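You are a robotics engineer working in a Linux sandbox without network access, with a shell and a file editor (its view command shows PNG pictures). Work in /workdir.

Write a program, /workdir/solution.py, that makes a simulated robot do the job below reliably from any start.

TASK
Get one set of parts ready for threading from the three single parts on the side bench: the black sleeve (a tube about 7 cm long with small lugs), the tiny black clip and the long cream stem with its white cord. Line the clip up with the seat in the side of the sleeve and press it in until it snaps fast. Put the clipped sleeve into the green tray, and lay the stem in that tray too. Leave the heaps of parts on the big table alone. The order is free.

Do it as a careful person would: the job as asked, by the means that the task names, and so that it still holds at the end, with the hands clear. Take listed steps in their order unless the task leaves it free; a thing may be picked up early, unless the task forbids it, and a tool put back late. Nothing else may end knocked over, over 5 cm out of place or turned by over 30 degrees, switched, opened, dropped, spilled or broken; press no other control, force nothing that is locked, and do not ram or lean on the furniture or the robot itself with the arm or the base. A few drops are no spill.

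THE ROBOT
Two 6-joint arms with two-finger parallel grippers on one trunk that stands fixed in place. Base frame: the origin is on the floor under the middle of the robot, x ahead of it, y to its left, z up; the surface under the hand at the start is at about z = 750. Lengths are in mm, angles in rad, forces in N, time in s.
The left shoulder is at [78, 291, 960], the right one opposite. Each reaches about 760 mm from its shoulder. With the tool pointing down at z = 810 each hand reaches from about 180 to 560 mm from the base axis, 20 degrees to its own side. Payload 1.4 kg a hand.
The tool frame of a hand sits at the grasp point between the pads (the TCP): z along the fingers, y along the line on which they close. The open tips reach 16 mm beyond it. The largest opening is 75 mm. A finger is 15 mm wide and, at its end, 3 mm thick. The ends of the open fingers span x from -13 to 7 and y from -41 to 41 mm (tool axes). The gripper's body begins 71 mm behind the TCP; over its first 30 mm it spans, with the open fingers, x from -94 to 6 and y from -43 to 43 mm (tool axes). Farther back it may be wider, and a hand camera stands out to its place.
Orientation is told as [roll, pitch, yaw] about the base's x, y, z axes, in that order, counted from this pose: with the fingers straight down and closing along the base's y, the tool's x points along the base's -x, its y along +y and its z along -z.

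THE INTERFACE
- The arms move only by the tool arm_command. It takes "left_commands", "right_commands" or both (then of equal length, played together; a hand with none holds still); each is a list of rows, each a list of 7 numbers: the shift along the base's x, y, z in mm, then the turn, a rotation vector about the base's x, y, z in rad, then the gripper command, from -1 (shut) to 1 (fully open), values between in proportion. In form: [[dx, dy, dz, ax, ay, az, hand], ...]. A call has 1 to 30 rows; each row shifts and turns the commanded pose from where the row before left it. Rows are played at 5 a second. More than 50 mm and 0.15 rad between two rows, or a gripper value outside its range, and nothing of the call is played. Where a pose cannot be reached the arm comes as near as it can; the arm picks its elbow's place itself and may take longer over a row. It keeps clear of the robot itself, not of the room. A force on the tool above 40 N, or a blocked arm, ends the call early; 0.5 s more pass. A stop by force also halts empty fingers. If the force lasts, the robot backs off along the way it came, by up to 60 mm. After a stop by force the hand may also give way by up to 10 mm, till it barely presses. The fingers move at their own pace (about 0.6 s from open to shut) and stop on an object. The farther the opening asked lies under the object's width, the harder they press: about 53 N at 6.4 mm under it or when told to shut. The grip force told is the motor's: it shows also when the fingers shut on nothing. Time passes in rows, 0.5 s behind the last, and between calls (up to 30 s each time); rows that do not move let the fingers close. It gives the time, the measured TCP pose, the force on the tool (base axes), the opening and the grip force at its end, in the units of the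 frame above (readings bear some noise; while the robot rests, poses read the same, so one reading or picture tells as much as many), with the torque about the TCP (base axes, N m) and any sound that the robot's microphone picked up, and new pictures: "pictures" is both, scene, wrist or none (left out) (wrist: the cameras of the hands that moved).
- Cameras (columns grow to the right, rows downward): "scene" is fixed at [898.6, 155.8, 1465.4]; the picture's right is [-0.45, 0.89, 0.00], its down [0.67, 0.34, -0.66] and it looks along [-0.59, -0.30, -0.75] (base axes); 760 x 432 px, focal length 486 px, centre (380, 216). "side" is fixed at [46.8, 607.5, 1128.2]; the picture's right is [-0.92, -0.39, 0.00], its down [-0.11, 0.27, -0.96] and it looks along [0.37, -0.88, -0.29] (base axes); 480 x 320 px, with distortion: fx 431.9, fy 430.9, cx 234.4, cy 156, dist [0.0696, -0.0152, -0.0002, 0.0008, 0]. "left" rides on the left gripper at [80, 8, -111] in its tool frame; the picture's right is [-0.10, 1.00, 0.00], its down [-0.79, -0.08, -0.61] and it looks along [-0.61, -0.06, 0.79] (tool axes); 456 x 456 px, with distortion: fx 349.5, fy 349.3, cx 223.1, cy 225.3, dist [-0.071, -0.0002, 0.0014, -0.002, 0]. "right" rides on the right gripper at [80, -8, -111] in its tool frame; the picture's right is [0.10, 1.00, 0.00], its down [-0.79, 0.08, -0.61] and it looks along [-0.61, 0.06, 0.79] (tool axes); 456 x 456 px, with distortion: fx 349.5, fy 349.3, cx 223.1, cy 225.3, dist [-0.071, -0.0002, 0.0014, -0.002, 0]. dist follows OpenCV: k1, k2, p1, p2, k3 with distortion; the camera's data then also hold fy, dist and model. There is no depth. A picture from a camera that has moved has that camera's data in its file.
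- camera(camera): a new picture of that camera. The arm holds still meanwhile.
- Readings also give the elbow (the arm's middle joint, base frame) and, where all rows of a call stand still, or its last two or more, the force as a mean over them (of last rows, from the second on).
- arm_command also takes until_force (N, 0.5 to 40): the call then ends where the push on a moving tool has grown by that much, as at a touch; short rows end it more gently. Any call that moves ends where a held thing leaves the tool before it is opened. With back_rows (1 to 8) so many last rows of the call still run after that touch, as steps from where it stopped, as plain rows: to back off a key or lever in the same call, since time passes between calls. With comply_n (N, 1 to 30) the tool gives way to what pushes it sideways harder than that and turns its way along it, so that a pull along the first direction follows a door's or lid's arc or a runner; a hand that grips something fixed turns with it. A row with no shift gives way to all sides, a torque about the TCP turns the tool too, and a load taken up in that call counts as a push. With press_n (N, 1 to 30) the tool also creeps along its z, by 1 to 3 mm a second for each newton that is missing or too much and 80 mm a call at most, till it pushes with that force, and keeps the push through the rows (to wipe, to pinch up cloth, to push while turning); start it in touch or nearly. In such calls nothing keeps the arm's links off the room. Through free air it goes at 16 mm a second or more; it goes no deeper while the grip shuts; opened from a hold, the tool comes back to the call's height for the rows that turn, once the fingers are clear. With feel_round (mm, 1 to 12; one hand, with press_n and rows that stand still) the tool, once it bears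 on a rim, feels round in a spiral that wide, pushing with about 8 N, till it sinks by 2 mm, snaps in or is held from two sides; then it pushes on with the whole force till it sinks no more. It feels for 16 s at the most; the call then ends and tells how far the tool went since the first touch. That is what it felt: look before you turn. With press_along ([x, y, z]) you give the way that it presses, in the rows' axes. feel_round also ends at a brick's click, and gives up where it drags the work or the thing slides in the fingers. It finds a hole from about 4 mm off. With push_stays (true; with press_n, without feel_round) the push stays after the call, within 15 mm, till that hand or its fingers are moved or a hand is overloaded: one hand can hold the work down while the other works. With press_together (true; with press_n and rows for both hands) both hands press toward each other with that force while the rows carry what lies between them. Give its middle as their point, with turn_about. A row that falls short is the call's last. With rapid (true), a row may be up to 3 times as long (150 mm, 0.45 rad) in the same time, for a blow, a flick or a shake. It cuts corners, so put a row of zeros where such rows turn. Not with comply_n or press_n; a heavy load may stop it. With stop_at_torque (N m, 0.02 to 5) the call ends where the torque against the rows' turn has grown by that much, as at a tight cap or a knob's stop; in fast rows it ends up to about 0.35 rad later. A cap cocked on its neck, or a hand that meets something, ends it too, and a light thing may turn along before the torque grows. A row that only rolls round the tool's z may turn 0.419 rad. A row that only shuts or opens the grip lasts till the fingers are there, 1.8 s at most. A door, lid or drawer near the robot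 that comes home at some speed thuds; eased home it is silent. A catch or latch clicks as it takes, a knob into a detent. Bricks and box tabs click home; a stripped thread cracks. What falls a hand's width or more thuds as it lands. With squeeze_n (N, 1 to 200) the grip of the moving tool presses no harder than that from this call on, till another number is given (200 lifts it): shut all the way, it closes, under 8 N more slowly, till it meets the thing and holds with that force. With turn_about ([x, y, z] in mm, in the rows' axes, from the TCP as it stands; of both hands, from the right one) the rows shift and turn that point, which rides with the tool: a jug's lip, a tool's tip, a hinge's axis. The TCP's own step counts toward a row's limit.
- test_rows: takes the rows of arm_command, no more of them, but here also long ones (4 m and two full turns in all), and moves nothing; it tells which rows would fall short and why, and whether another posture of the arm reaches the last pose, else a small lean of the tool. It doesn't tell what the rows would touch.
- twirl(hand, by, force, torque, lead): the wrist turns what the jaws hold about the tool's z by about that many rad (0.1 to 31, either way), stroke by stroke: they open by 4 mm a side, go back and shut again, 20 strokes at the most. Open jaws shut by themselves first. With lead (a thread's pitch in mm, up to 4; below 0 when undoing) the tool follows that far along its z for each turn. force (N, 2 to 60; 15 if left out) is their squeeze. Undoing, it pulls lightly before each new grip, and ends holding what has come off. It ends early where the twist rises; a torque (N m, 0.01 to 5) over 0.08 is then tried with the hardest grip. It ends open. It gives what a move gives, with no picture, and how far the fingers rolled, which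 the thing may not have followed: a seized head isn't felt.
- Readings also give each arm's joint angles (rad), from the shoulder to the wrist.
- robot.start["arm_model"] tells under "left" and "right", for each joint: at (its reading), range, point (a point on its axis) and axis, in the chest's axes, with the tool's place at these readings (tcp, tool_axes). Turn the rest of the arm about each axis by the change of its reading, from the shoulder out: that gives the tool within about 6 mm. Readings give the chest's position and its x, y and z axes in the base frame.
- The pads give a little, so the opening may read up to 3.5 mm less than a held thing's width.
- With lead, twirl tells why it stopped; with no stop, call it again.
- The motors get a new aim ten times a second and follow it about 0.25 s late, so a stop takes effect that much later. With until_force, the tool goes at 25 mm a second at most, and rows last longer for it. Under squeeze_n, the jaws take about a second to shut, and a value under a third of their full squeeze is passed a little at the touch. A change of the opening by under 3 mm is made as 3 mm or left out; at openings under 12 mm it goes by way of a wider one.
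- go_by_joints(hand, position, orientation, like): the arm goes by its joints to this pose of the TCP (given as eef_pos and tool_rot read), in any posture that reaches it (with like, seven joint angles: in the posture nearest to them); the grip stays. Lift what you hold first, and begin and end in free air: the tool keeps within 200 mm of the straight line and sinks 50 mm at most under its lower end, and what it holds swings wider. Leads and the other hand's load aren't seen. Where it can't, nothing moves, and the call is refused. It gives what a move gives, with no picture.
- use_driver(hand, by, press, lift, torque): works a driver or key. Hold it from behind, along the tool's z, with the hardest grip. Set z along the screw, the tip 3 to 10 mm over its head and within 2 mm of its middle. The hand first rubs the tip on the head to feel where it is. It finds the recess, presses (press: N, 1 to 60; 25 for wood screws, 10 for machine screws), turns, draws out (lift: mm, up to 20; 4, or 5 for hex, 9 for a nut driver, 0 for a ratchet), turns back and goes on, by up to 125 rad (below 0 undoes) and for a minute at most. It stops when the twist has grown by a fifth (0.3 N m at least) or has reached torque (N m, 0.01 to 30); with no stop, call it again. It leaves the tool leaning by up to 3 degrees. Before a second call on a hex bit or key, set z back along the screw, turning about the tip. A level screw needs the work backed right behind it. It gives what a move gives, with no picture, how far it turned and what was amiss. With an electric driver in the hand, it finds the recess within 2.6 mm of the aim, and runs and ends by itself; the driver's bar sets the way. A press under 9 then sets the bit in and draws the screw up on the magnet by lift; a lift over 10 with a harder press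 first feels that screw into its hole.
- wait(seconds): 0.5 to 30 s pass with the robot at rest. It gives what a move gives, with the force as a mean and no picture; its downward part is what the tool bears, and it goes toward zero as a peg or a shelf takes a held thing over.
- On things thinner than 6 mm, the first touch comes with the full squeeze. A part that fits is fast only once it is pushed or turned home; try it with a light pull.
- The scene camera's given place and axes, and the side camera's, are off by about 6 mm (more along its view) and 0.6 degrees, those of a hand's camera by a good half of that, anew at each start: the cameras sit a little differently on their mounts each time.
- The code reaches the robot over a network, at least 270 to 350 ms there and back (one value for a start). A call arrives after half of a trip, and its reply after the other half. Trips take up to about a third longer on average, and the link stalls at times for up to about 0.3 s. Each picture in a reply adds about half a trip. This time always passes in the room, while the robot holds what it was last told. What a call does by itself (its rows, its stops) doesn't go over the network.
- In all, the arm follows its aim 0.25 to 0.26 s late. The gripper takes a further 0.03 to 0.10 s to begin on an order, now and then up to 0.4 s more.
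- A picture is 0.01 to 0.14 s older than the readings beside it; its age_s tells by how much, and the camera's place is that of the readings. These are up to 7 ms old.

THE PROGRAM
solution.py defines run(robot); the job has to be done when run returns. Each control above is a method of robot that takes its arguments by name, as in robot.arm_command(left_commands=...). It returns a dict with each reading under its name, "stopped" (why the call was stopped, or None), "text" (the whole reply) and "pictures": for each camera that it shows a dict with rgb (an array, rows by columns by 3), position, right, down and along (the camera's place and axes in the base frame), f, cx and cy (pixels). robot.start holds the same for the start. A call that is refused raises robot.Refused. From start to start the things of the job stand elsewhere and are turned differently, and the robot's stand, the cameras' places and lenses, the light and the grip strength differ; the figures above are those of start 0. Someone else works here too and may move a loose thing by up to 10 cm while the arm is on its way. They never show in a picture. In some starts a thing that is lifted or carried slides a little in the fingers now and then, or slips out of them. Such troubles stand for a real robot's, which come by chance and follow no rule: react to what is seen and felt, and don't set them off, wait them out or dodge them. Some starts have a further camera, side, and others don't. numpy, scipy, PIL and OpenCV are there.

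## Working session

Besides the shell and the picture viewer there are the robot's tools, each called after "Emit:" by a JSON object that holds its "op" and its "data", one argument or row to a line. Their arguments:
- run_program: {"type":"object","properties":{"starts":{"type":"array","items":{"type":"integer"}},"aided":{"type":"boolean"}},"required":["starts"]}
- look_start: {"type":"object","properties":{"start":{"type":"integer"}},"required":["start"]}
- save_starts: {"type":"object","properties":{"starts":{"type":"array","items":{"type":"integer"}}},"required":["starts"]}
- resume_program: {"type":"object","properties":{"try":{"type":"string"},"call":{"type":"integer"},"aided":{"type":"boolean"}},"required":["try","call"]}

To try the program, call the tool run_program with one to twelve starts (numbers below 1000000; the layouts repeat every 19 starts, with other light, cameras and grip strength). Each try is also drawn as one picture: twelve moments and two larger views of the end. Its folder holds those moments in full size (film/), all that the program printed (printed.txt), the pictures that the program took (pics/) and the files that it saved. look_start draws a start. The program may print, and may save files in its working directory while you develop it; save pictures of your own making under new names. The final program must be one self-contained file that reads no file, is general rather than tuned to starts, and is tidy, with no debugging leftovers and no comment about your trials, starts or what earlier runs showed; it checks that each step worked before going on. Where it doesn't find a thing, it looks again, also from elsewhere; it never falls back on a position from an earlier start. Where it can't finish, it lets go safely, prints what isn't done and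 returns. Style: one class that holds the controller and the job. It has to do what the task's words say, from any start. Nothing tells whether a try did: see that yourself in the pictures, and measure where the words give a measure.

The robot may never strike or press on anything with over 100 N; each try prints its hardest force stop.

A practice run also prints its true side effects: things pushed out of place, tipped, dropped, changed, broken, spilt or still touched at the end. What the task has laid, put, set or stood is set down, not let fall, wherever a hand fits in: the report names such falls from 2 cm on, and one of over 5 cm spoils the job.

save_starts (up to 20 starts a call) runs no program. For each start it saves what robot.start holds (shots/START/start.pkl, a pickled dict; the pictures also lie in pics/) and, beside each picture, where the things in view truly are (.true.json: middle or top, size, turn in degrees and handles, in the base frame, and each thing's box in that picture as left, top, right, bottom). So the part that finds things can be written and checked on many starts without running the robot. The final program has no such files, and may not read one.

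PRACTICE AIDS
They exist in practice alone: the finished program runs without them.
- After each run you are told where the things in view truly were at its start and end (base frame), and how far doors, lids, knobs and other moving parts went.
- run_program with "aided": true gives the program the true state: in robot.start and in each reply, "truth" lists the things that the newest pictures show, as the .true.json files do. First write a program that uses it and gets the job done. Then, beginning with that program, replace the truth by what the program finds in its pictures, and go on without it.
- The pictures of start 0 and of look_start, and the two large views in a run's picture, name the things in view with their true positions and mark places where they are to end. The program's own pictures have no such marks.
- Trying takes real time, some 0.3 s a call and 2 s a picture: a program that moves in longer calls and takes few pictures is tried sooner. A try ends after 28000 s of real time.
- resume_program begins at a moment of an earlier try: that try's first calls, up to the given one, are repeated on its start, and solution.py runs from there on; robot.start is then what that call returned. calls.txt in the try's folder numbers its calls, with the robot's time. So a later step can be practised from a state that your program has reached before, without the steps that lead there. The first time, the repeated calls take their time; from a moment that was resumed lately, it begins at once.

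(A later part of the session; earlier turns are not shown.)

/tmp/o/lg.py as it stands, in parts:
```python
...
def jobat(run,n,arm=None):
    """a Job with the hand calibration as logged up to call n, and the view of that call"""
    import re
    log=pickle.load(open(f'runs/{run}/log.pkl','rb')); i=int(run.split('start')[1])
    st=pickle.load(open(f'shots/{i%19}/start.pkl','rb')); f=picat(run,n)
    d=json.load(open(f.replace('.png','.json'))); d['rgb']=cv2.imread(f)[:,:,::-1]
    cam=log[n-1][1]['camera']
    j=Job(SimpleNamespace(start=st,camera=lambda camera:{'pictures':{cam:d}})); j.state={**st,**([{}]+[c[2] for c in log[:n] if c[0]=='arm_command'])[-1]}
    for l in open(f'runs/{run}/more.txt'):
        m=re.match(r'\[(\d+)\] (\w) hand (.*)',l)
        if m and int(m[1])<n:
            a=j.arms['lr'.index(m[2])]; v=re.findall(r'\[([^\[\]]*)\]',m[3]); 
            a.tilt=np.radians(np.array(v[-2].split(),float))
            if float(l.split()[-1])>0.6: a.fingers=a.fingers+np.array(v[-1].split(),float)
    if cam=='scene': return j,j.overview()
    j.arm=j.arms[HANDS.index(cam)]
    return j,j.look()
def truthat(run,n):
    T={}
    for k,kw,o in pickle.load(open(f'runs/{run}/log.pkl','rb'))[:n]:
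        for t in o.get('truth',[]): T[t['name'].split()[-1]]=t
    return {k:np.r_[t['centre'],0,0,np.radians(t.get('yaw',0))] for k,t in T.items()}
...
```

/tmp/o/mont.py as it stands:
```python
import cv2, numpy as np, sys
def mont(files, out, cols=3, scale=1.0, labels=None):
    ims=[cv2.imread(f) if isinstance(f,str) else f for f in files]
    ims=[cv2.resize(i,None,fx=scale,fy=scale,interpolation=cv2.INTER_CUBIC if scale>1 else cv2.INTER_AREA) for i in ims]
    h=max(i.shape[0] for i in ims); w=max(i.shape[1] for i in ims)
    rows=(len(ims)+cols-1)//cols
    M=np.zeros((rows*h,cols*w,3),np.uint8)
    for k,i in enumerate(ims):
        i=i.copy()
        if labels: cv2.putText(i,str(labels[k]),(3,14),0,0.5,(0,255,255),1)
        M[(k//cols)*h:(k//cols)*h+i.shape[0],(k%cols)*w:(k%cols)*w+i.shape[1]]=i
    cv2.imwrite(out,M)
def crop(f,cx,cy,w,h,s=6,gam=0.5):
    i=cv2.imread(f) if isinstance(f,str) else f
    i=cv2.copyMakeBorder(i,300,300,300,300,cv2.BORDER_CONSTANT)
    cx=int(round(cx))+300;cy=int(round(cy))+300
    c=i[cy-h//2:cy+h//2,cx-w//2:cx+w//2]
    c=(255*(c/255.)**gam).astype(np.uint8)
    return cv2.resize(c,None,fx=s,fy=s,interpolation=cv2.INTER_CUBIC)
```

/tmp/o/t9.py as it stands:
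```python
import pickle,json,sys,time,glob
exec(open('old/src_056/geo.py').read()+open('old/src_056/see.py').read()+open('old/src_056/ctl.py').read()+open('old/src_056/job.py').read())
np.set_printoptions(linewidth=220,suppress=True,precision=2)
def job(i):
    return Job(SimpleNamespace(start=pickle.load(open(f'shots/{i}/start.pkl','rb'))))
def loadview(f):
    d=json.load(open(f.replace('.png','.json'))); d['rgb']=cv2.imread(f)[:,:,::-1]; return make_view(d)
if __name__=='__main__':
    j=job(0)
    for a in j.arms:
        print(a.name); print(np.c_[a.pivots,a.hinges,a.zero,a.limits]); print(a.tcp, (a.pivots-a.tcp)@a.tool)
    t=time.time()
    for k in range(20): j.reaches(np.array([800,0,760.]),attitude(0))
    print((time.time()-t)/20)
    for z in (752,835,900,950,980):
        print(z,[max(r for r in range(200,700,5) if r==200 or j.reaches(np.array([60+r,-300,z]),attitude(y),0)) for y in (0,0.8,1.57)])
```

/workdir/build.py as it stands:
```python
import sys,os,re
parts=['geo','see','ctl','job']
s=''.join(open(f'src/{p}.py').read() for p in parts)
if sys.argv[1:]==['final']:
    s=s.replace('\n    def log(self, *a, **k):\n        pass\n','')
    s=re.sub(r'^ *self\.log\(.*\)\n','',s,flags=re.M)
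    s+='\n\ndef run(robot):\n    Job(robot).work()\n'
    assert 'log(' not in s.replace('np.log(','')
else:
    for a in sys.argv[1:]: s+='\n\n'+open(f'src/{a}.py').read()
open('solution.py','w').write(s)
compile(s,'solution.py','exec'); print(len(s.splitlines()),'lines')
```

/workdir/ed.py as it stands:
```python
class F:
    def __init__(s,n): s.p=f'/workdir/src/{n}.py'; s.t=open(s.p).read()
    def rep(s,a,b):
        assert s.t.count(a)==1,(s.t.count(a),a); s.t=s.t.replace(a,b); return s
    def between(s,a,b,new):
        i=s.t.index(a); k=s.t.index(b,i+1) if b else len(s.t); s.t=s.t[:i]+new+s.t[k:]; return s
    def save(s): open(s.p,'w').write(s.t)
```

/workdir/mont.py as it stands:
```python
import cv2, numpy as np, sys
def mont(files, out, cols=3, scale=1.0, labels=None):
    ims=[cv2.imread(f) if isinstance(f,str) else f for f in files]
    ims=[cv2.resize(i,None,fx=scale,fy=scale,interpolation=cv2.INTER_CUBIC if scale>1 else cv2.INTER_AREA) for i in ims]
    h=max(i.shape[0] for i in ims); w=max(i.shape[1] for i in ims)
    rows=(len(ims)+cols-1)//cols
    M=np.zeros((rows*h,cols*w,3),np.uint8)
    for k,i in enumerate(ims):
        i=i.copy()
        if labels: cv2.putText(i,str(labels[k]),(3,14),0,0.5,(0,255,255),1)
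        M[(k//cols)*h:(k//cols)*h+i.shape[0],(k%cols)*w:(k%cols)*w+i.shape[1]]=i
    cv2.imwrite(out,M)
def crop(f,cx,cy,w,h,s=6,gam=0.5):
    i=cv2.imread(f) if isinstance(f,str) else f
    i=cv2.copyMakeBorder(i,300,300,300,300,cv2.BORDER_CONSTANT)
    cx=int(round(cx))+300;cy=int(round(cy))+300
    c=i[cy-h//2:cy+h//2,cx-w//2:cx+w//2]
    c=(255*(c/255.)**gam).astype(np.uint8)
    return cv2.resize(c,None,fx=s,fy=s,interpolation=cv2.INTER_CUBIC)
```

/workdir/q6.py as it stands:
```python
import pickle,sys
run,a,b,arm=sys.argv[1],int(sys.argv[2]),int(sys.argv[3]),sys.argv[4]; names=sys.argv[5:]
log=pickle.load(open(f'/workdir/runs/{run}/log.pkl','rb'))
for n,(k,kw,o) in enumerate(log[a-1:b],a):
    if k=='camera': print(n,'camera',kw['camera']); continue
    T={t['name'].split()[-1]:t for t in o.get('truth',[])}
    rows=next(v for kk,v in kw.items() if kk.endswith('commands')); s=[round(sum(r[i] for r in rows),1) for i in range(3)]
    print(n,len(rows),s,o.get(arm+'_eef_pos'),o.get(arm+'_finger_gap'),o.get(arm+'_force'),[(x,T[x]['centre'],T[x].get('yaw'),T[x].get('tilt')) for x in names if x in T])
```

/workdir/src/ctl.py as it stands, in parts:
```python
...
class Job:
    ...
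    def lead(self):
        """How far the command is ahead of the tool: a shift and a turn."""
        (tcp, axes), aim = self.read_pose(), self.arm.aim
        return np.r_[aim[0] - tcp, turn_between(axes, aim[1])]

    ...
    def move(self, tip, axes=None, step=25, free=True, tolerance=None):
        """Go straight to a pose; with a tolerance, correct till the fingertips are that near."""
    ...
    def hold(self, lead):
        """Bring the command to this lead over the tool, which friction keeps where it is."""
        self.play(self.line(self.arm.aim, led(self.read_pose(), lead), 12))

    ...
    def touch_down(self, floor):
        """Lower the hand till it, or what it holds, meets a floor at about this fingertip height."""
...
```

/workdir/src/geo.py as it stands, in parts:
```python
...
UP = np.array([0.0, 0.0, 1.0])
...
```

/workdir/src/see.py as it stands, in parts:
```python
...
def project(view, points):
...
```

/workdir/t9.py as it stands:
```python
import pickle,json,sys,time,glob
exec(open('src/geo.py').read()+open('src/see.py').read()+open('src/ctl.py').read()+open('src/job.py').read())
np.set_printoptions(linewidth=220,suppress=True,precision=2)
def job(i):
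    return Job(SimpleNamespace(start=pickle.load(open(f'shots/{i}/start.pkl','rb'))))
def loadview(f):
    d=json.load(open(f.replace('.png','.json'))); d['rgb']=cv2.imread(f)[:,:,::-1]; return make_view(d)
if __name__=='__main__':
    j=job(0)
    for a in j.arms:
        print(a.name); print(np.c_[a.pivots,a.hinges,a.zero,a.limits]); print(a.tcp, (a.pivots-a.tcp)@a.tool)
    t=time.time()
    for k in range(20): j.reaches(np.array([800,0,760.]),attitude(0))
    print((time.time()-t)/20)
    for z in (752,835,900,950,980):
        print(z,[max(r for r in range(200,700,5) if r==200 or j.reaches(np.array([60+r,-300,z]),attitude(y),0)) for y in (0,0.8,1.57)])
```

```bash
cd /workdir && sed -n 1,60p runs/078_start325/more.txt | cut -c1-200 | grep -v "track\|seat\|recogn" | head -40; python3 q6.py 078_start325 60 100 right stem tray | cut -c1-250
```

```text
[3] r search tray 0 [ 523.1 -113.4  750.1    0.     0.     1.6]
[3] r left the stem is not in the tray the clip is not fast in the sleeve the sleeve is not in the tray
[4] r search stem 0 [288.3 -29.  753.5   0.    0.    0.2]
  [5] MOVED tray [525.0, -123.0, 776.0] [581.0, -112.0, 775.0]
[10] r hand [[-1.23  0.29 -5.19] [-1.39  0.12 -2.95] [-1.63 -0.04 -4.55]] [-1.22  0.73 -4.23] [-5.13  0.39  3.82] 0.88
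[13] r tray moved [54.  11.5 -1.   0.   0.  -0.1]
[13] SETBACK the tray has been moved
[17] r search tray 0 [ 577.4 -101.5  749.8    0.     0.     1.5]
[17] r left the stem is not in the tray the clip is not fast in the sleeve the sleeve is not in the tray
[18] r search stem 0 [288.2 -29.2 753.5   0.    0.    0.2]
[23] r tray [ 0.  98.5 24.   0.   0. ] [ 4.4 -9.   0.1  0.   0.  -0. ] [ -20. -100.    0.    0.    0.    0.]
[27] r clasp tray 2.6 [ 483.2 -104.9  775.6]
[43] r search tray 0 [ 558.8 -201.1  747.9    0.     0.     1.5]
[43] r left the stem is not in the tray the tray is not back in its place the clip is not fast in the sleeve the sleeve is not in the tray
[44] r search stem 0 [289.3 -29.5 753.5   0.    0.    0.2]
[47] r stem [292.8 -34.8 753.5   0.    0.    0.2]
[47] r stem plan [50.  0. -3.  0.  0.]
[57] r clasp stem 4.8 [342.3 -26.1 748.1]
[66] r walls [ 9.4  8.1  0.   0.   0.  -0. ]
[79] r stowed stem True
[82] r search tray 0 [ 557.4 -202.3  748.1    0.     0.     1.5]
[82] r left the tray is not back in its place the clip is not fast in the sleeve the sleeve is not in the tray
[87] r tray [ 0.  98.5 24.   0.   0. ] [ 5.7 -0.1  0.   0.   0.  -0. ] [ 19.9 100.8   0.    0.    0.    0. ]
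[94] r clasp tray 2.6 [ 463.6 -198.6  770.9]
  [96] MOVED stem [558.0, -88.0, 765.0] [515.0, -81.0, 758.0]
[101] r search tray 0 [573.9 -93.7 747.9   0.    0.    1.5]
[101] r left the clip is not fast in the sleeve the sleeve is not in the tray
[102] r search clip 0 [280.9 132.6 752.5   0.    0.   -2.9]
[103] r search sleeve 0 [416.7 157.1 758.4   0.    0.    1.9]
[109] l hand [[-0.9  -0.09  2.24] [-1.91 -0.32 -0.91] [-1.14 -0.21  1.9 ]] [-1.16 -0.66  1.08] [ 0.73 -1.38  3.97] 0.92
[125] l table 746.33
[128] l pick [ 1.6  2.4 -0.1] [-0.2 -0.4  2.2]
[130] l clasp clip 6.4 [273.6 117.1 748.3]
[132] l in hand -9.60 1.70 1.91 6.4 | true [ -23.  -136.3   20. ] dy244 t0,0 S418,144
[137] l in hand -9.60 1.60 1.91 6.4 | true [ 13.9 -23.2  32. ] dy179 t1,0 S418,144
[155] l after open | true [ 0.9 -0.4 10. ] dy177 t0,0 S419,143
60 7 [-2.4, -1.4, 132.3] [340.6, -27.4, 962.3] 4.8 [2.6, 2.3, -0.9] [('stem', [390.0, -22.0, 952.0], 10.0, 93), ('tray', [563.0, -213.0, 772.0], -1.0, 0)]
61 18 [251.0, -44.1, 111.3] [584.7, -70.3, 1085.2] 4.8 [4.8, 1.8, 3.7] [('stem', [583.0, -22.0, 1088.0], 96.0, 52), ('tray', [563.0, -213.0, 772.0], -1.0, 0)]
62 camera scene
63 13 [-29.8, -97.2, -160.6] [562.5, -165.6, 927.2] 4.8 [-9.2, -2.8, -1.2] [('stem', [561.0, -117.0, 920.0], 90.0, 75), ('tray', [563.0, -213.0, 772.0], -1.0, 0)]
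64 11 [-34.2, -68.3, -101.3] [528.4, -233.0, 825.0] 4.8 [3.8, 2.1, 1.4] [('stem', [525.0, -185.0, 814.0], 89.0, 91), ('tray', [563.0, -213.0, 772.0], -1.0, 0)]
65 camera scene
66 camera right
67 4 [10.2, 7.1, -34.1] [537.0, -228.6, 788.9] 4.8 [-12.4, -2.8, 1.2] [('stem', [535.0, -183.0, 778.0], 89.0, 92), ('tray', [563.0, -213.0, 772.0], -1.0, 0)]
68 camera scene
69 2 [1.2, -9.3, 0.0] [536.5, -238.4, 782.4] 4.8 [4.6, 1.4, -0.2] [('stem', [534.0, -190.0, 772.0], 88.0, 92), ('tray', [563.0, -213.0, 772.0], -1.0, 0)]
70 1 [1.7, 0.5, 6.5] [537.1, -240.0, 782.6] 4.8 [1.9, 0.7, 0.3] [('stem', [535.0, -192.0, 772.0], 88.0, 91), ('tray', [563.0, -213.0, 772.0], -1.0, 0)]
71 1 [1.1, 2.1, 6.3] [537.3, -238.0, 787.0] 4.8 [0.5, 0.2, -1.3] [('stem', [536.0, -192.0, 776.0], 88.0, 91), ('tray', [563.0, -213.0, 772.0], -1.0, 0)]
72 3 [0.9, 0.1, -12.1] [543.2, -237.0, 786.7] 4.8 [2.2, 0.6, 1.2] [('stem', [541.0, -191.0, 777.0], 88.0, 90), ('tray', [563.0, -213.0, 772.0], -1.0, 0)]
73 6 [0.0, 0.0, -21.8] [545.0, -235.6, 771.5] 4.8 [-5.1, -1.5, 2.9] [('stem', [544.0, -190.0, 762.0], 88.0, 89), ('tray', [563.0, -213.0, 772.0], -1.0, 0)]
74 1 [1.8, 1.4, 6.6] [545.1, -235.5, 771.7] 4.8 [0.8, -0.7, 1.4] [('stem', [544.0, -190.0, 762.0], 88.0, 89), ('tray', [563.0, -213.0, 772.0], -1.0, 0)]
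75 4 [0.0, 0.0, 0.0] [547.2, -234.8, 771.3] 25.9 [6.6, 1.0, 0.7] [('stem', [543.0, -190.0, 759.0], 88.0, 90), ('tray', [561.0, -213.0, 772.0], -1.0, 0)]
76 5 [7.2, 1.9, 32.9] [547.9, -235.5, 790.6] 25.9 [-1.5, -0.6, -1.9] [('stem', [543.0, -190.0, 759.0], 88.0, 90), ('tray', [561.0, -213.0, 772.0], -1.0, 0)]
77 2 [-9.7, -2.4, 44.2] [539.4, -237.8, 837.9] 25.9 [-3.8, -1.5, -2.6] [('stem', [543.0, -190.0, 759.0], 88.0, 90), ('tray', [561.0, -213.0, 772.0], -1.0, 0)]
78 4 [0.0, 0.0, 0.0] [539.6, -236.8, 838.1] 49.9 [2.5, 1.2, -1.1] [('stem', [543.0, -190.0, 759.0], 88.0, 90), ('tray', [561.0, -213.0, 772.0], -1.0, 0)]
79 camera right
80 1 [0.2, 1.0, 16.9] [539.0, -237.5, 855.1] 49.9 [-8.2, -1.6, -2.2] [('stem', [543.0, -190.0, 759.0], 88.0, 90), ('tray', [561.0, -213.0, 772.0], -1.0, 0)]
81 13 [-332.8, -62.7, 104.7] [212.8, -297.2, 966.9] 49.9 [4.1, 2.0, 2.3] [('stem', [543.0, -190.0, 759.0], 88.0, 90), ('tray', [561.0, -213.0, 772.0], -1.0, 0)]
82 camera scene
83 13 [246.2, 86.1, -112.1] [451.9, -215.4, 859.4] 49.9 [-7.0, -1.9, 0.0] [('stem', [543.0, -190.0, 759.0], 88.0, 90), ('tray', [561.0, -213.0, 772.0], -1.0, 0)]
84 1 [7.1, 4.3, -4.6] [459.5, -209.9, 854.0] 49.9 [-8.9, -2.5, -0.1] [('stem', [543.0, -190.0, 759.0], 88.0, 90), ('tray', [561.0, -213.0, 772.0], -1.0, 0)]
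85 4 [0.0, 0.0, 0.0] [459.8, -209.7, 854.0] 74.9 [-4.2, -2.3, -0.2] [('stem', [543.0, -190.0, 759.0], 88.0, 90), ('tray', [561.0, -213.0, 772.0], -1.0, 0)]
86 camera right
87 camera scene
88 4 [0.0, 0.0, 0.0] [460.0, -209.5, 854.4] 44.8 [-4.0, -1.8, 0.2] [('stem', [543.0, -190.0, 759.0], 88.0, 90), ('tray', [561.0, -213.0, 772.0], -1.0, 0)]
89 3 [5.5, 8.0, -25.2] [465.1, -202.0, 828.6] 44.8 [-5.4, -1.8, 1.1] [('stem', [543.0, -190.0, 759.0], 88.0, 90), ('tray', [561.0, -213.0, 772.0], -1.0, 0)]
90 4 [-0.1, 0.1, -34.8] [471.1, -198.5, 797.8] 44.8 [2.4, -0.4, 1.1] [('stem', [543.0, -190.0, 759.0], 88.0, 90), ('tray', [561.0, -213.0, 772.0], -1.0, 0)]
91 1 [-6.1, -3.4, -4.0] [459.5, -202.8, 787.0] 44.8 [-4.1, -2.7, 1.3] [('stem', [543.0, -190.0, 759.0], 88.0, 90), ('tray', [561.0, -213.0, 772.0], -1.0, 0)]
92 1 [5.5, 0.9, 6.8] [463.3, -202.6, 790.0] 44.8 [-0.5, -0.1, -1.4] [('stem', [543.0, -190.0, 759.0], 88.0, 90), ('tray', [561.0, -213.0, 772.0], -1.0, 0)]
93 1 [1.7, 0.7, 3.8] [463.9, -202.3, 790.7] 44.8 [-0.2, -0.6, -1.0] [('stem', [543.0, -190.0, 759.0], 88.0, 90), ('tray', [561.0, -213.0, 772.0], -1.0, 0)]
94 4 [0.0, 0.0, 0.0] [465.4, -202.0, 791.6] 2.6 [1.0, -0.1, -0.5] [('stem', [541.0, -189.0, 759.0], 87.0, 90), ('tray', [561.0, -212.0, 773.0], -1.0, 0)]
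95 11 [21.0, 100.8, 6.1] [483.0, -100.6, 799.9] 2.6 [-10.5, -6.4, -0.3] [('stem', [558.0, -88.0, 765.0], 88.0, 92), ('tray', [578.0, -112.0, 778.0], -1.0, 2)]
96 4 [0.0, 0.0, 0.0] [486.0, -99.9, 801.7] 45.4 [-3.9, -2.2, 0.2] [('stem', [515.0, -81.0, 758.0], 84.0, 180), ('tray', [578.0, -112.0, 772.0], -1.0, 0)]
97 5 [-0.4, 2.2, 34.3] [486.1, -100.1, 830.2] 45.4 [-0.7, -1.1, -2.4] [('stem', [515.0, -81.0, 758.0], 84.0, 180), ('tray', [578.0, -112.0, 772.0], -1.0, 0)]
98 1 [-1.2, -1.4, 4.6] [486.5, -101.4, 836.1] 45.4 [-3.6, -3.1, -1.3] [('stem', [515.0, -81.0, 758.0], 84.0, 180), ('tray', [578.0, -112.0, 772.0], -1.0, 0)]
99 1 [0.0, 0.0, 18.7] [485.4, -101.2, 850.3] 45.4 [4.2, 1.0, -2.5] [('stem', [515.0, -81.0, 758.0], 84.0, 180), ('tray', [578.0, -112.0, 772.0], -1.0, 0)]
100 13 [-279.2, -199.0, 109.5] [211.3, -297.7, 974.6] 45.4 [0.3, 1.5, -0.3] [('stem', [515.0, -81.0, 758.0], 84.0, 180), ('tray', [578.0, -112.0, 772.0], -1.0, 0)]
```

View /workdir/runs/078_start325/film.png

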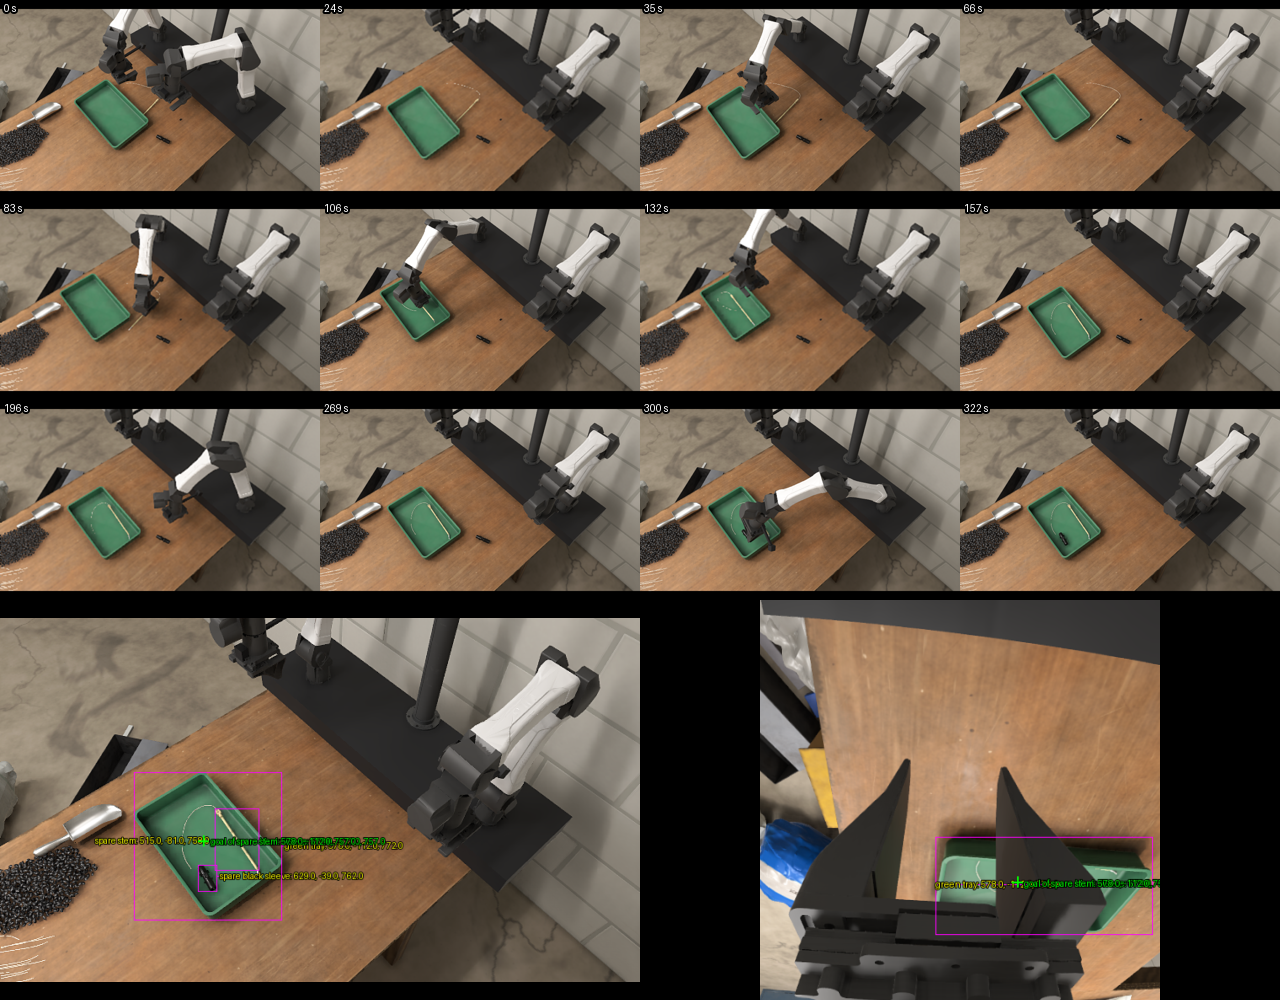

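```bash
cd /workdir && cat > t66.py <<'E'
from lg import *
import sys
ims=[]
for run,ns in (('078_start318',(140,150,153,156,164,167,220,224)),('078_start326',None),('078_start322',None)):
    if ns is None:
        L=open(f'runs/{run}/more.txt').read().split('\n'); i=[k for k,l in enumerate(L) if 'after open' in l][0]
        ns=[int(re.match(r'\[(\d+)',l)[1]) for l in L[:i] if 'seat' in l][-2:-1]+[int(re.match(r'\[(\d+)',l)[1]) for l in L[i:] if ' seat' in l][:3]
    for n in ns:
        j,v=jobat(run,n); T=truthat(run,n)
        c=project(v,T['sleeve'][:3]+(0,0,5))[0].astype(int); x0,y0=max(c[0]-70,0),max(c[1]-70,0)
        im=(255*(v.rgb/255)**0.45).astype(np.uint8)[y0:y0+140,x0:x0+140,::-1]
        im=cv2.resize(im,(300,300),interpolation=cv2.INTER_CUBIC); cv2.putText(im,f'{run[-3:]} {n}',(3,15),0,0.5,(0,255,255),1); ims.append(im)
while len(ims)%4: ims.append(ims[0]*0)
cv2.imwrite('v/b.png',np.vstack([np.hstack(ims[i:i+4]) for i in range(0,len(ims),4)]))
E
python3 t66.py
```

```text
(no output)
```

View /workdir/v/b.png

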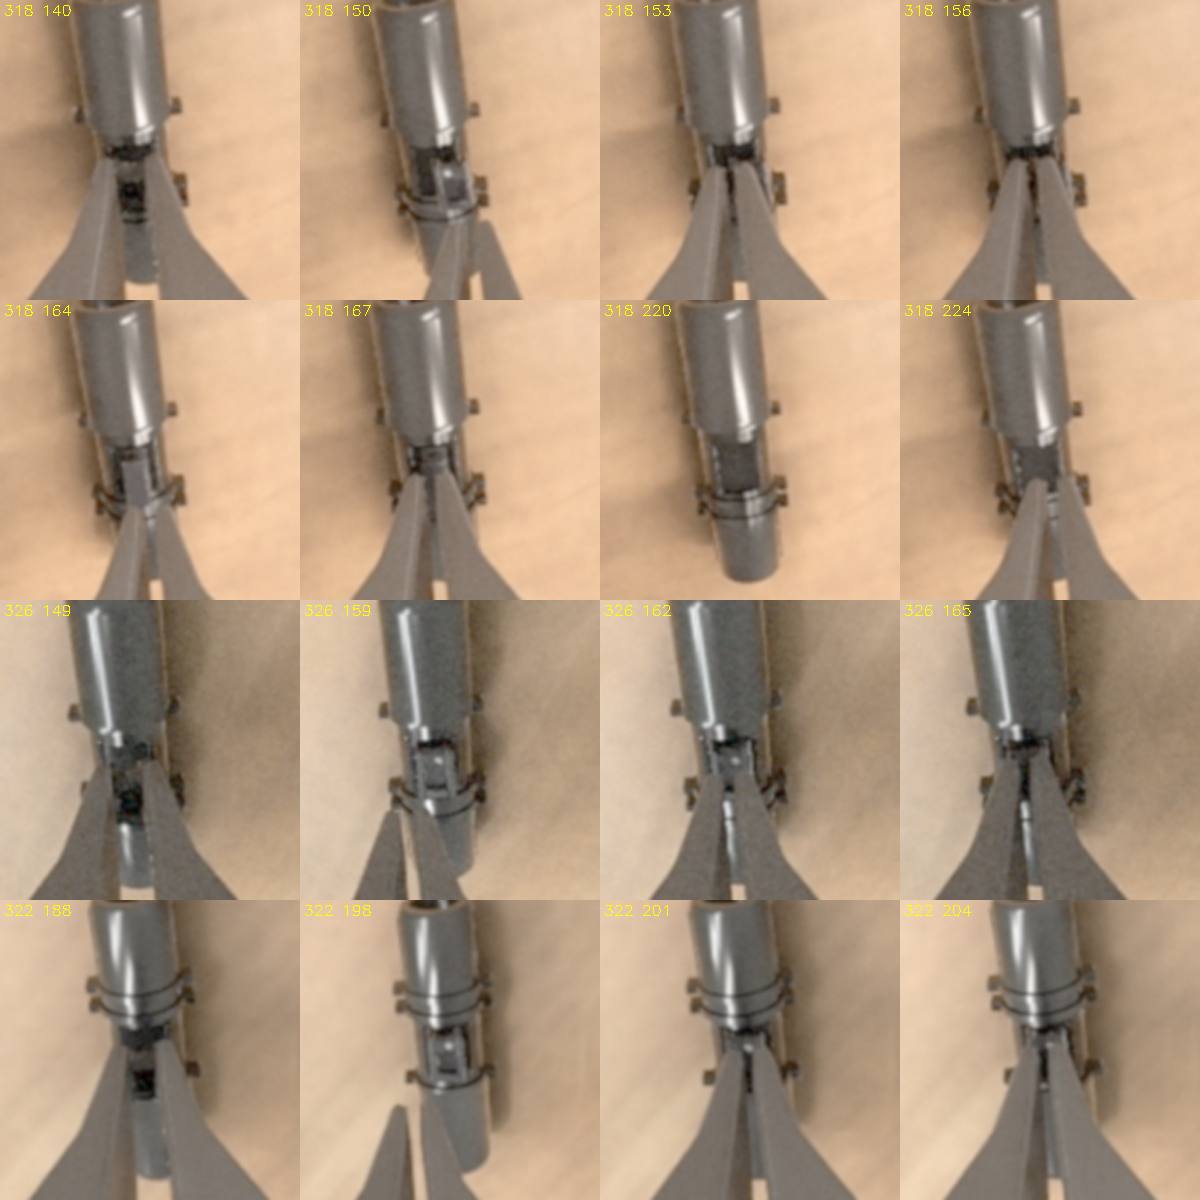

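```bash
cd /workdir && cat > e79.py <<'E'
from ed import F
j=F('job')
j.rep('''        self.hold((self.arm.lead + self.arm.rising) / 2)
''','''        self.ease(0.75)
''')
j.rep('''        self.hold(0.7 * self.lead() + 0.3 * self.arm.rising)
''','''        self.ease(0.3)
''')
j.rep('''            self.move(end + 3 * UP, end_axes, step=10, tolerance=6)
''','''            self.move(end + 3 * UP, end_axes, step=10, tolerance=6)
            self.touch_down(end[2])
''')
j.save()
c=F('ctl')
c.rep('''    def rise(self, height):
''','''    def ease(self, share):
        """After a stroke, take the command so far toward rising that the hand neither sinks nor lifts."""
        self.hold((1 - share) * self.lead() + share * self.arm.rising)

    def rise(self, height):
''')
c.save()
E
python3 e79.py && python3 build.py dev x6
```

```text
1607 lines
```

Emit:
{"op": "run_program", "data": {
  "starts": [318,182,311,327,328,329,330,331,332,333,334,335],
  "aided": true
}}

```text
start 318: the program ran to its end; ended at 344 s after 232 calls; force stops 0; side effects: none; picture: runs/079_start318/film.png
truly, at the start (base frame, mm): spare black sleeve middle [332.0, 80.0, 758.0], turned -102.0 degrees; green tray middle [525.0, -173.0, 776.0], turned 2.0 degrees; spare stem middle [389.0, -74.0, 754.0], turned 10.0 degrees; loose clip middle [280.0, 70.0, 752.0], turned 180.0 degrees; stem's tied cord middle [289.0, -191.0, 752.0]
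truly, at the end (base frame, mm): spare black sleeve middle [550.0, -236.0, 762.0], turned -89.0 degrees; green tray middle [525.0, -176.0, 772.0], turned 1.0 degrees; spare stem middle [496.0, -193.0, 759.0], turned -89.0 degrees; white tip middle [497.0, -308.0, 757.0], turned to -1.2 degrees (shut 0.0, open 90.0); loose clip middle [550.0, -238.0, 771.0], turned 91.0 degrees; stem's tied cord middle [498.0, -115.0, 756.0]
truly, parts that move: white tip turns from 0 (shut) to 90 (open) degrees: -1.2 at the start, -78.9 to -1.2 on the way, -1.2 at the end
  [183] heard: snap
Done.

start 182: the program ran to its end; ended at 310 s after 204 calls; force stops 0; side effects: none; picture: runs/079_start182/film.png
truly, at the start (base frame, mm): spare black sleeve middle [382.0, -16.0, 758.0], turned 28.0 degrees; green tray middle [623.0, 125.0, 776.0], turned 92.0 degrees; spare stem middle [524.0, -11.0, 754.0], turned 100.0 degrees; loose clip middle [380.0, -120.0, 752.0], turned -90.0 degrees; stem's tied cord middle [641.0, -111.0, 752.0]
truly, at the end (base frame, mm): spare black sleeve middle [565.0, 115.0, 762.0], turned 1.0 degrees; green tray middle [620.0, 137.0, 772.0], turned 92.0 degrees; spare stem middle [623.0, 169.0, 759.0], turned -178.0 degrees; white tip middle [508.0, 164.0, 757.0], turned to -1.2 degrees (shut 0.0, open 90.0); loose clip middle [567.0, 115.0, 771.0], turned -179.0 degrees
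truly, parts that move: white tip turns from 0 (shut) to 90 (open) degrees: -1.2 at the start, -72.8 to -1 on the way, -1.2 at the end
  [158] heard: snap
Done.

start 311: the program ran to its end; ended at 342 s after 223 calls; force stops 0; side effects: none; picture: runs/079_start311/film.png
truly, at the start (base frame, mm): spare black sleeve middle [367.0, -20.0, 758.0], turned -142.0 degrees; green tray middle [623.0, 125.0, 776.0], turned 92.0 degrees; spare stem middle [524.0, -11.0, 754.0], turned 100.0 degrees; loose clip middle [380.0, -120.0, 752.0], turned -90.0 degrees; stem's tied cord middle [641.0, -111.0, 752.0]
truly, at the end (base frame, mm): spare black sleeve middle [592.0, 108.0, 762.0], turned 2.0 degrees; green tray middle [669.0, 129.0, 772.0], turned 91.0 degrees; spare stem middle [665.0, 164.0, 759.0], turned -178.0 degrees; white tip middle [551.0, 160.0, 757.0], turned to -1.2 degrees (shut 0.0, open 90.0)
truly, parts that move: white tip turns from 0 (shut) to 90 (open) degrees: -0.9 at the start, -68.9 to -0.9 on the way, -1.2 at the end
  [5] MOVED tray [623.0, 125.0, 776.0] [673.0, 123.0, 776.0]
Setback: the tray has been moved.
   at [13]
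  [153] heard: snap
Done.

start 327: the program ran to its end; ended at 331 s after 208 calls; force stops 0; side effects: none; picture: runs/079_start327/film.png
truly, at the start (base frame, mm): spare black sleeve middle [432.0, 133.0, 758.0], turned 14.0 degrees; green tray middle [575.0, -123.0, 776.0], turned 2.0 degrees; spare stem middle [439.0, -24.0, 754.0], turned 10.0 degrees; stem's tied cord middle [339.0, -141.0, 752.0]; loose clip middle [330.0, 120.0, 752.0], turned 180.0 degrees
truly, at the end (base frame, mm): spare black sleeve middle [636.0, -61.0, 763.0], turned -90.0 degrees; green tray middle [575.0, -135.0, 772.0], turned 0.0 degrees; spare stem middle [540.0, -145.0, 759.0], turned 88.0 degrees; stem's tied cord middle [589.0, -216.0, 756.0]
truly, parts that move: white tip turns from 0 (shut) to 90 (open) degrees: -1.2 at the start, -74.2 to -1.2 on the way, -1.2 at the end
  [167] heard: snap
  [202] MOVED clip [628.0, -63.0, 771.0] [642.0, -63.0, 770.0]
Done.

start 328: the program ran to its end; ended at 425 s after 268 calls; force stops 0; side effects: none; picture: runs/079_start328/film.png
truly, at the start (base frame, mm): spare black sleeve middle [394.0, 142.0, 758.0], turned -62.0 degrees; green tray middle [525.0, -173.0, 776.0], turned 2.0 degrees; spare stem middle [389.0, -74.0, 754.0], turned 10.0 degrees; loose clip middle [280.0, 70.0, 752.0], turned 180.0 degrees; stem's tied cord middle [289.0, -191.0, 752.0]
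truly, at the end (base frame, mm): spare black sleeve middle [659.0, -108.0, 762.0], turned -91.0 degrees; green tray middle [621.0, -148.0, 772.0], turned -2.0 degrees; spare stem middle [592.0, -156.0, 759.0], turned 87.0 degrees
truly, parts that move: white tip turns from 0 (shut) to 90 (open) degrees: -1.2 at the start, -83.5 to -1.2 on the way, -1.2 at the end
  [5] MOVED tray [525.0, -173.0, 776.0] [580.0, -157.0, 775.0]
  [6] MOVED tray [580.0, -157.0, 775.0] [618.0, -145.0, 772.0]
Setback: the tray has been moved.
   at [13]
  [184] heard: snap
Done.

start 329: the program ran to its end; ended at 394 s after 254 calls; force stops 0; side effects: none; picture: runs/079_start329/film.png
truly, at the start (base frame, mm): spare black sleeve middle [256.0, -53.0, 758.0], turned 83.0 degrees; green tray middle [520.0, -176.0, 776.0], turned 3.0 degrees; spare stem middle [383.0, -76.0, 754.0], turned 7.0 degrees; loose clip middle [280.0, 70.0, 752.0], turned 180.0 degrees; stem's tied cord middle [245.0, -162.0, 760.0]
truly, at the end (base frame, mm): spare black sleeve middle [544.0, -237.0, 762.0], turned 93.0 degrees; green tray middle [519.0, -174.0, 772.0], turned 2.0 degrees; spare stem middle [490.0, -166.0, 758.0], turned -88.0 degrees; white tip middle [482.0, -273.0, 757.0], turned to -67.6 degrees (shut 0.0, open 90.0); loose clip middle [544.0, -235.0, 771.0], turned -87.0 degrees
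truly, parts that move: white tip turns from 0 (shut) to 90 (open) degrees: 0.3 at the start, -67.7 to 0.3 on the way, -67.6 at the end
  [212] heard: snap
Done.

start 330: the program ran to its end; ended at 321 s after 204 calls; force stops 0; side effects: none; picture: runs/079_start330/film.png
truly, at the start (base frame, mm): spare black sleeve middle [367.0, -20.0, 758.0], turned -142.0 degrees; green tray middle [623.0, 125.0, 776.0], turned 92.0 degrees; spare stem middle [524.0, -11.0, 754.0], turned 100.0 degrees; loose clip middle [380.0, -120.0, 752.0], turned -90.0 degrees; stem's tied cord middle [641.0, -111.0, 752.0]
truly, at the end (base frame, mm): spare black sleeve middle [553.0, 116.0, 762.0], turned 2.0 degrees; green tray middle [623.0, 137.0, 772.0], turned 92.0 degrees; spare stem middle [616.0, 177.0, 758.0], turned -175.0 degrees; white tip middle [502.0, 167.0, 757.0], turned to -5.3 degrees (shut 0.0, open 90.0); loose clip middle [555.0, 116.0, 771.0], turned 2.0 degrees
truly, parts that move: white tip turns from 0 (shut) to 90 (open) degrees: -1.2 at the start, -69.6 to -1.2 on the way, -5.3 at the end
  [160] heard: snap
Done.

start 331: the program ran to its end; ended at 325 s after 209 calls; force stops 0; side effects: none; picture: runs/079_start331/film.png
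truly, at the start (base frame, mm): spare black sleeve middle [400.0, 204.0, 758.0], turned 168.0 degrees; green tray middle [575.0, -73.0, 776.0], turned 2.0 degrees; spare stem middle [439.0, 26.0, 754.0], turned 10.0 degrees; stem's tied cord middle [339.0, -91.0, 752.0]; loose clip middle [330.0, 170.0, 752.0], turned 180.0 degrees
truly, at the end (base frame, mm): spare black sleeve middle [633.0, -39.0, 762.0], turned 95.0 degrees; green tray middle [576.0, -83.0, 772.0], turned 1.0 degrees; spare stem middle [547.0, -89.0, 759.0], turned 89.0 degrees
truly, parts that move: white tip turns from 0 (shut) to 90 (open) degrees: -1.2 at the start, -88.6 to -1.2 on the way, -1.2 at the end
  [169] heard: snap
Done.

start 332: the program ran to its end; ended at 306 s after 195 calls; force stops 0; side effects: none; picture: runs/079_start332/film.png
truly, at the start (base frame, mm): spare black sleeve middle [288.0, -89.0, 758.0], turned -64.0 degrees; green tray middle [575.0, -223.0, 776.0], turned 2.0 degrees; spare stem middle [439.0, -124.0, 754.0], turned 10.0 degrees; stem's tied cord middle [339.0, -241.0, 752.0]; loose clip middle [330.0, 20.0, 752.0], turned 180.0 degrees
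truly, at the end (base frame, mm): spare black sleeve middle [565.0, -218.0, 762.0], turned -86.0 degrees; green tray middle [538.0, -298.0, 772.0], turned 1.0 degrees; spare stem middle [513.0, -295.0, 759.0], turned 90.0 degrees; white tip middle [514.0, -180.0, 757.0], turned to -1.2 degrees (shut 0.0, open 90.0); loose clip middle [565.0, -220.0, 771.0], turned -85.0 degrees; stem's tied cord middle [561.0, -385.0, 756.0]
truly, parts that move: white tip turns from 0 (shut) to 90 (open) degrees: -1.2 at the start, -84.7 to -1.2 on the way, -1.2 at the end
  [5] MOVED tray [575.0, -223.0, 776.0] [548.0, -281.0, 776.0]
  [6] MOVED tray [548.0, -281.0, 776.0] [542.0, -294.0, 773.0]
Setback: the tray has been moved.
   at [13]
  [158] heard: snap
Done.

start 333: the program ran to its end; ended at 306 s after 206 calls; force stops 0; side effects: none; picture: runs/079_start333/film.png
truly, at the start (base frame, mm): spare black sleeve middle [265.0, -5.0, 758.0], turned 52.0 degrees; green tray middle [525.0, -173.0, 776.0], turned 2.0 degrees; spare stem middle [389.0, -74.0, 754.0], turned 10.0 degrees; stem's tied cord middle [289.0, -191.0, 752.0]; loose clip middle [280.0, 70.0, 752.0], turned 180.0 degrees
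truly, at the end (base frame, mm): spare black sleeve middle [544.0, -149.0, 763.0], turned 92.0 degrees; green tray middle [521.0, -179.0, 772.0], turned 1.0 degrees; spare stem middle [489.0, -188.0, 759.0], turned 89.0 degrees; stem's tied cord middle [541.0, -274.0, 756.0]; loose clip middle [544.0, -147.0, 772.0], turned -88.0 degrees
truly, parts that move: white tip turns from 0 (shut) to 90 (open) degrees: -1.2 at the start, -78.8 to -1.1 on the way, -1.2 at the end
  [168] heard: snap
Done.

start 334: the program ran to its end; ended at 320 s after 200 calls; force stops 0; side effects: none; picture: runs/079_start334/film.png
truly, at the start (base frame, mm): spare black sleeve middle [382.0, -16.0, 758.0], turned 28.0 degrees; green tray middle [623.0, 125.0, 776.0], turned 92.0 degrees; spare stem middle [524.0, -11.0, 754.0], turned 100.0 degrees; loose clip middle [380.0, -120.0, 752.0], turned -90.0 degrees; stem's tied cord middle [641.0, -111.0, 752.0]
truly, at the end (base frame, mm): spare black sleeve middle [553.0, 109.0, 762.0], turned 2.0 degrees; green tray middle [623.0, 130.0, 772.0], turned 92.0 degrees; spare stem middle [622.0, 148.0, 758.0], turned 178.0 degrees; white tip middle [507.0, 152.0, 758.0], turned to -0.4 degrees (shut 0.0, open 90.0); loose clip middle [555.0, 109.0, 771.0], turned -179.0 degrees
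truly, parts that move: white tip turns from 0 (shut) to 90 (open) degrees: -1.2 at the start, -69 to -0.4 on the way, -0.4 at the end
  [154] heard: snap
Done.

start 335: the program ran to its end; ended at 309 s after 205 calls; force stops 0; side effects: none; picture: runs/079_start335/film.png
truly, at the start (base frame, mm): spare black sleeve middle [420.0, 150.0, 758.0], turned 7.0 degrees; green tray middle [575.0, -73.0, 776.0], turned 2.0 degrees; spare stem middle [439.0, 26.0, 754.0], turned 10.0 degrees; stem's tied cord middle [339.0, -91.0, 752.0]; loose clip middle [330.0, 170.0, 752.0], turned 180.0 degrees
truly, at the end (base frame, mm): spare black sleeve middle [636.0, -20.0, 762.0], turned -90.0 degrees; green tray middle [574.0, -88.0, 772.0], turned 0.0 degrees; spare stem middle [548.0, -92.0, 759.0], turned 89.0 degrees
truly, parts that move: white tip turns from 0 (shut) to 90 (open) degrees: -1.2 at the start, -89 to -1.2 on the way, -1.2 at the end
  [165] heard: snap
Done.
```

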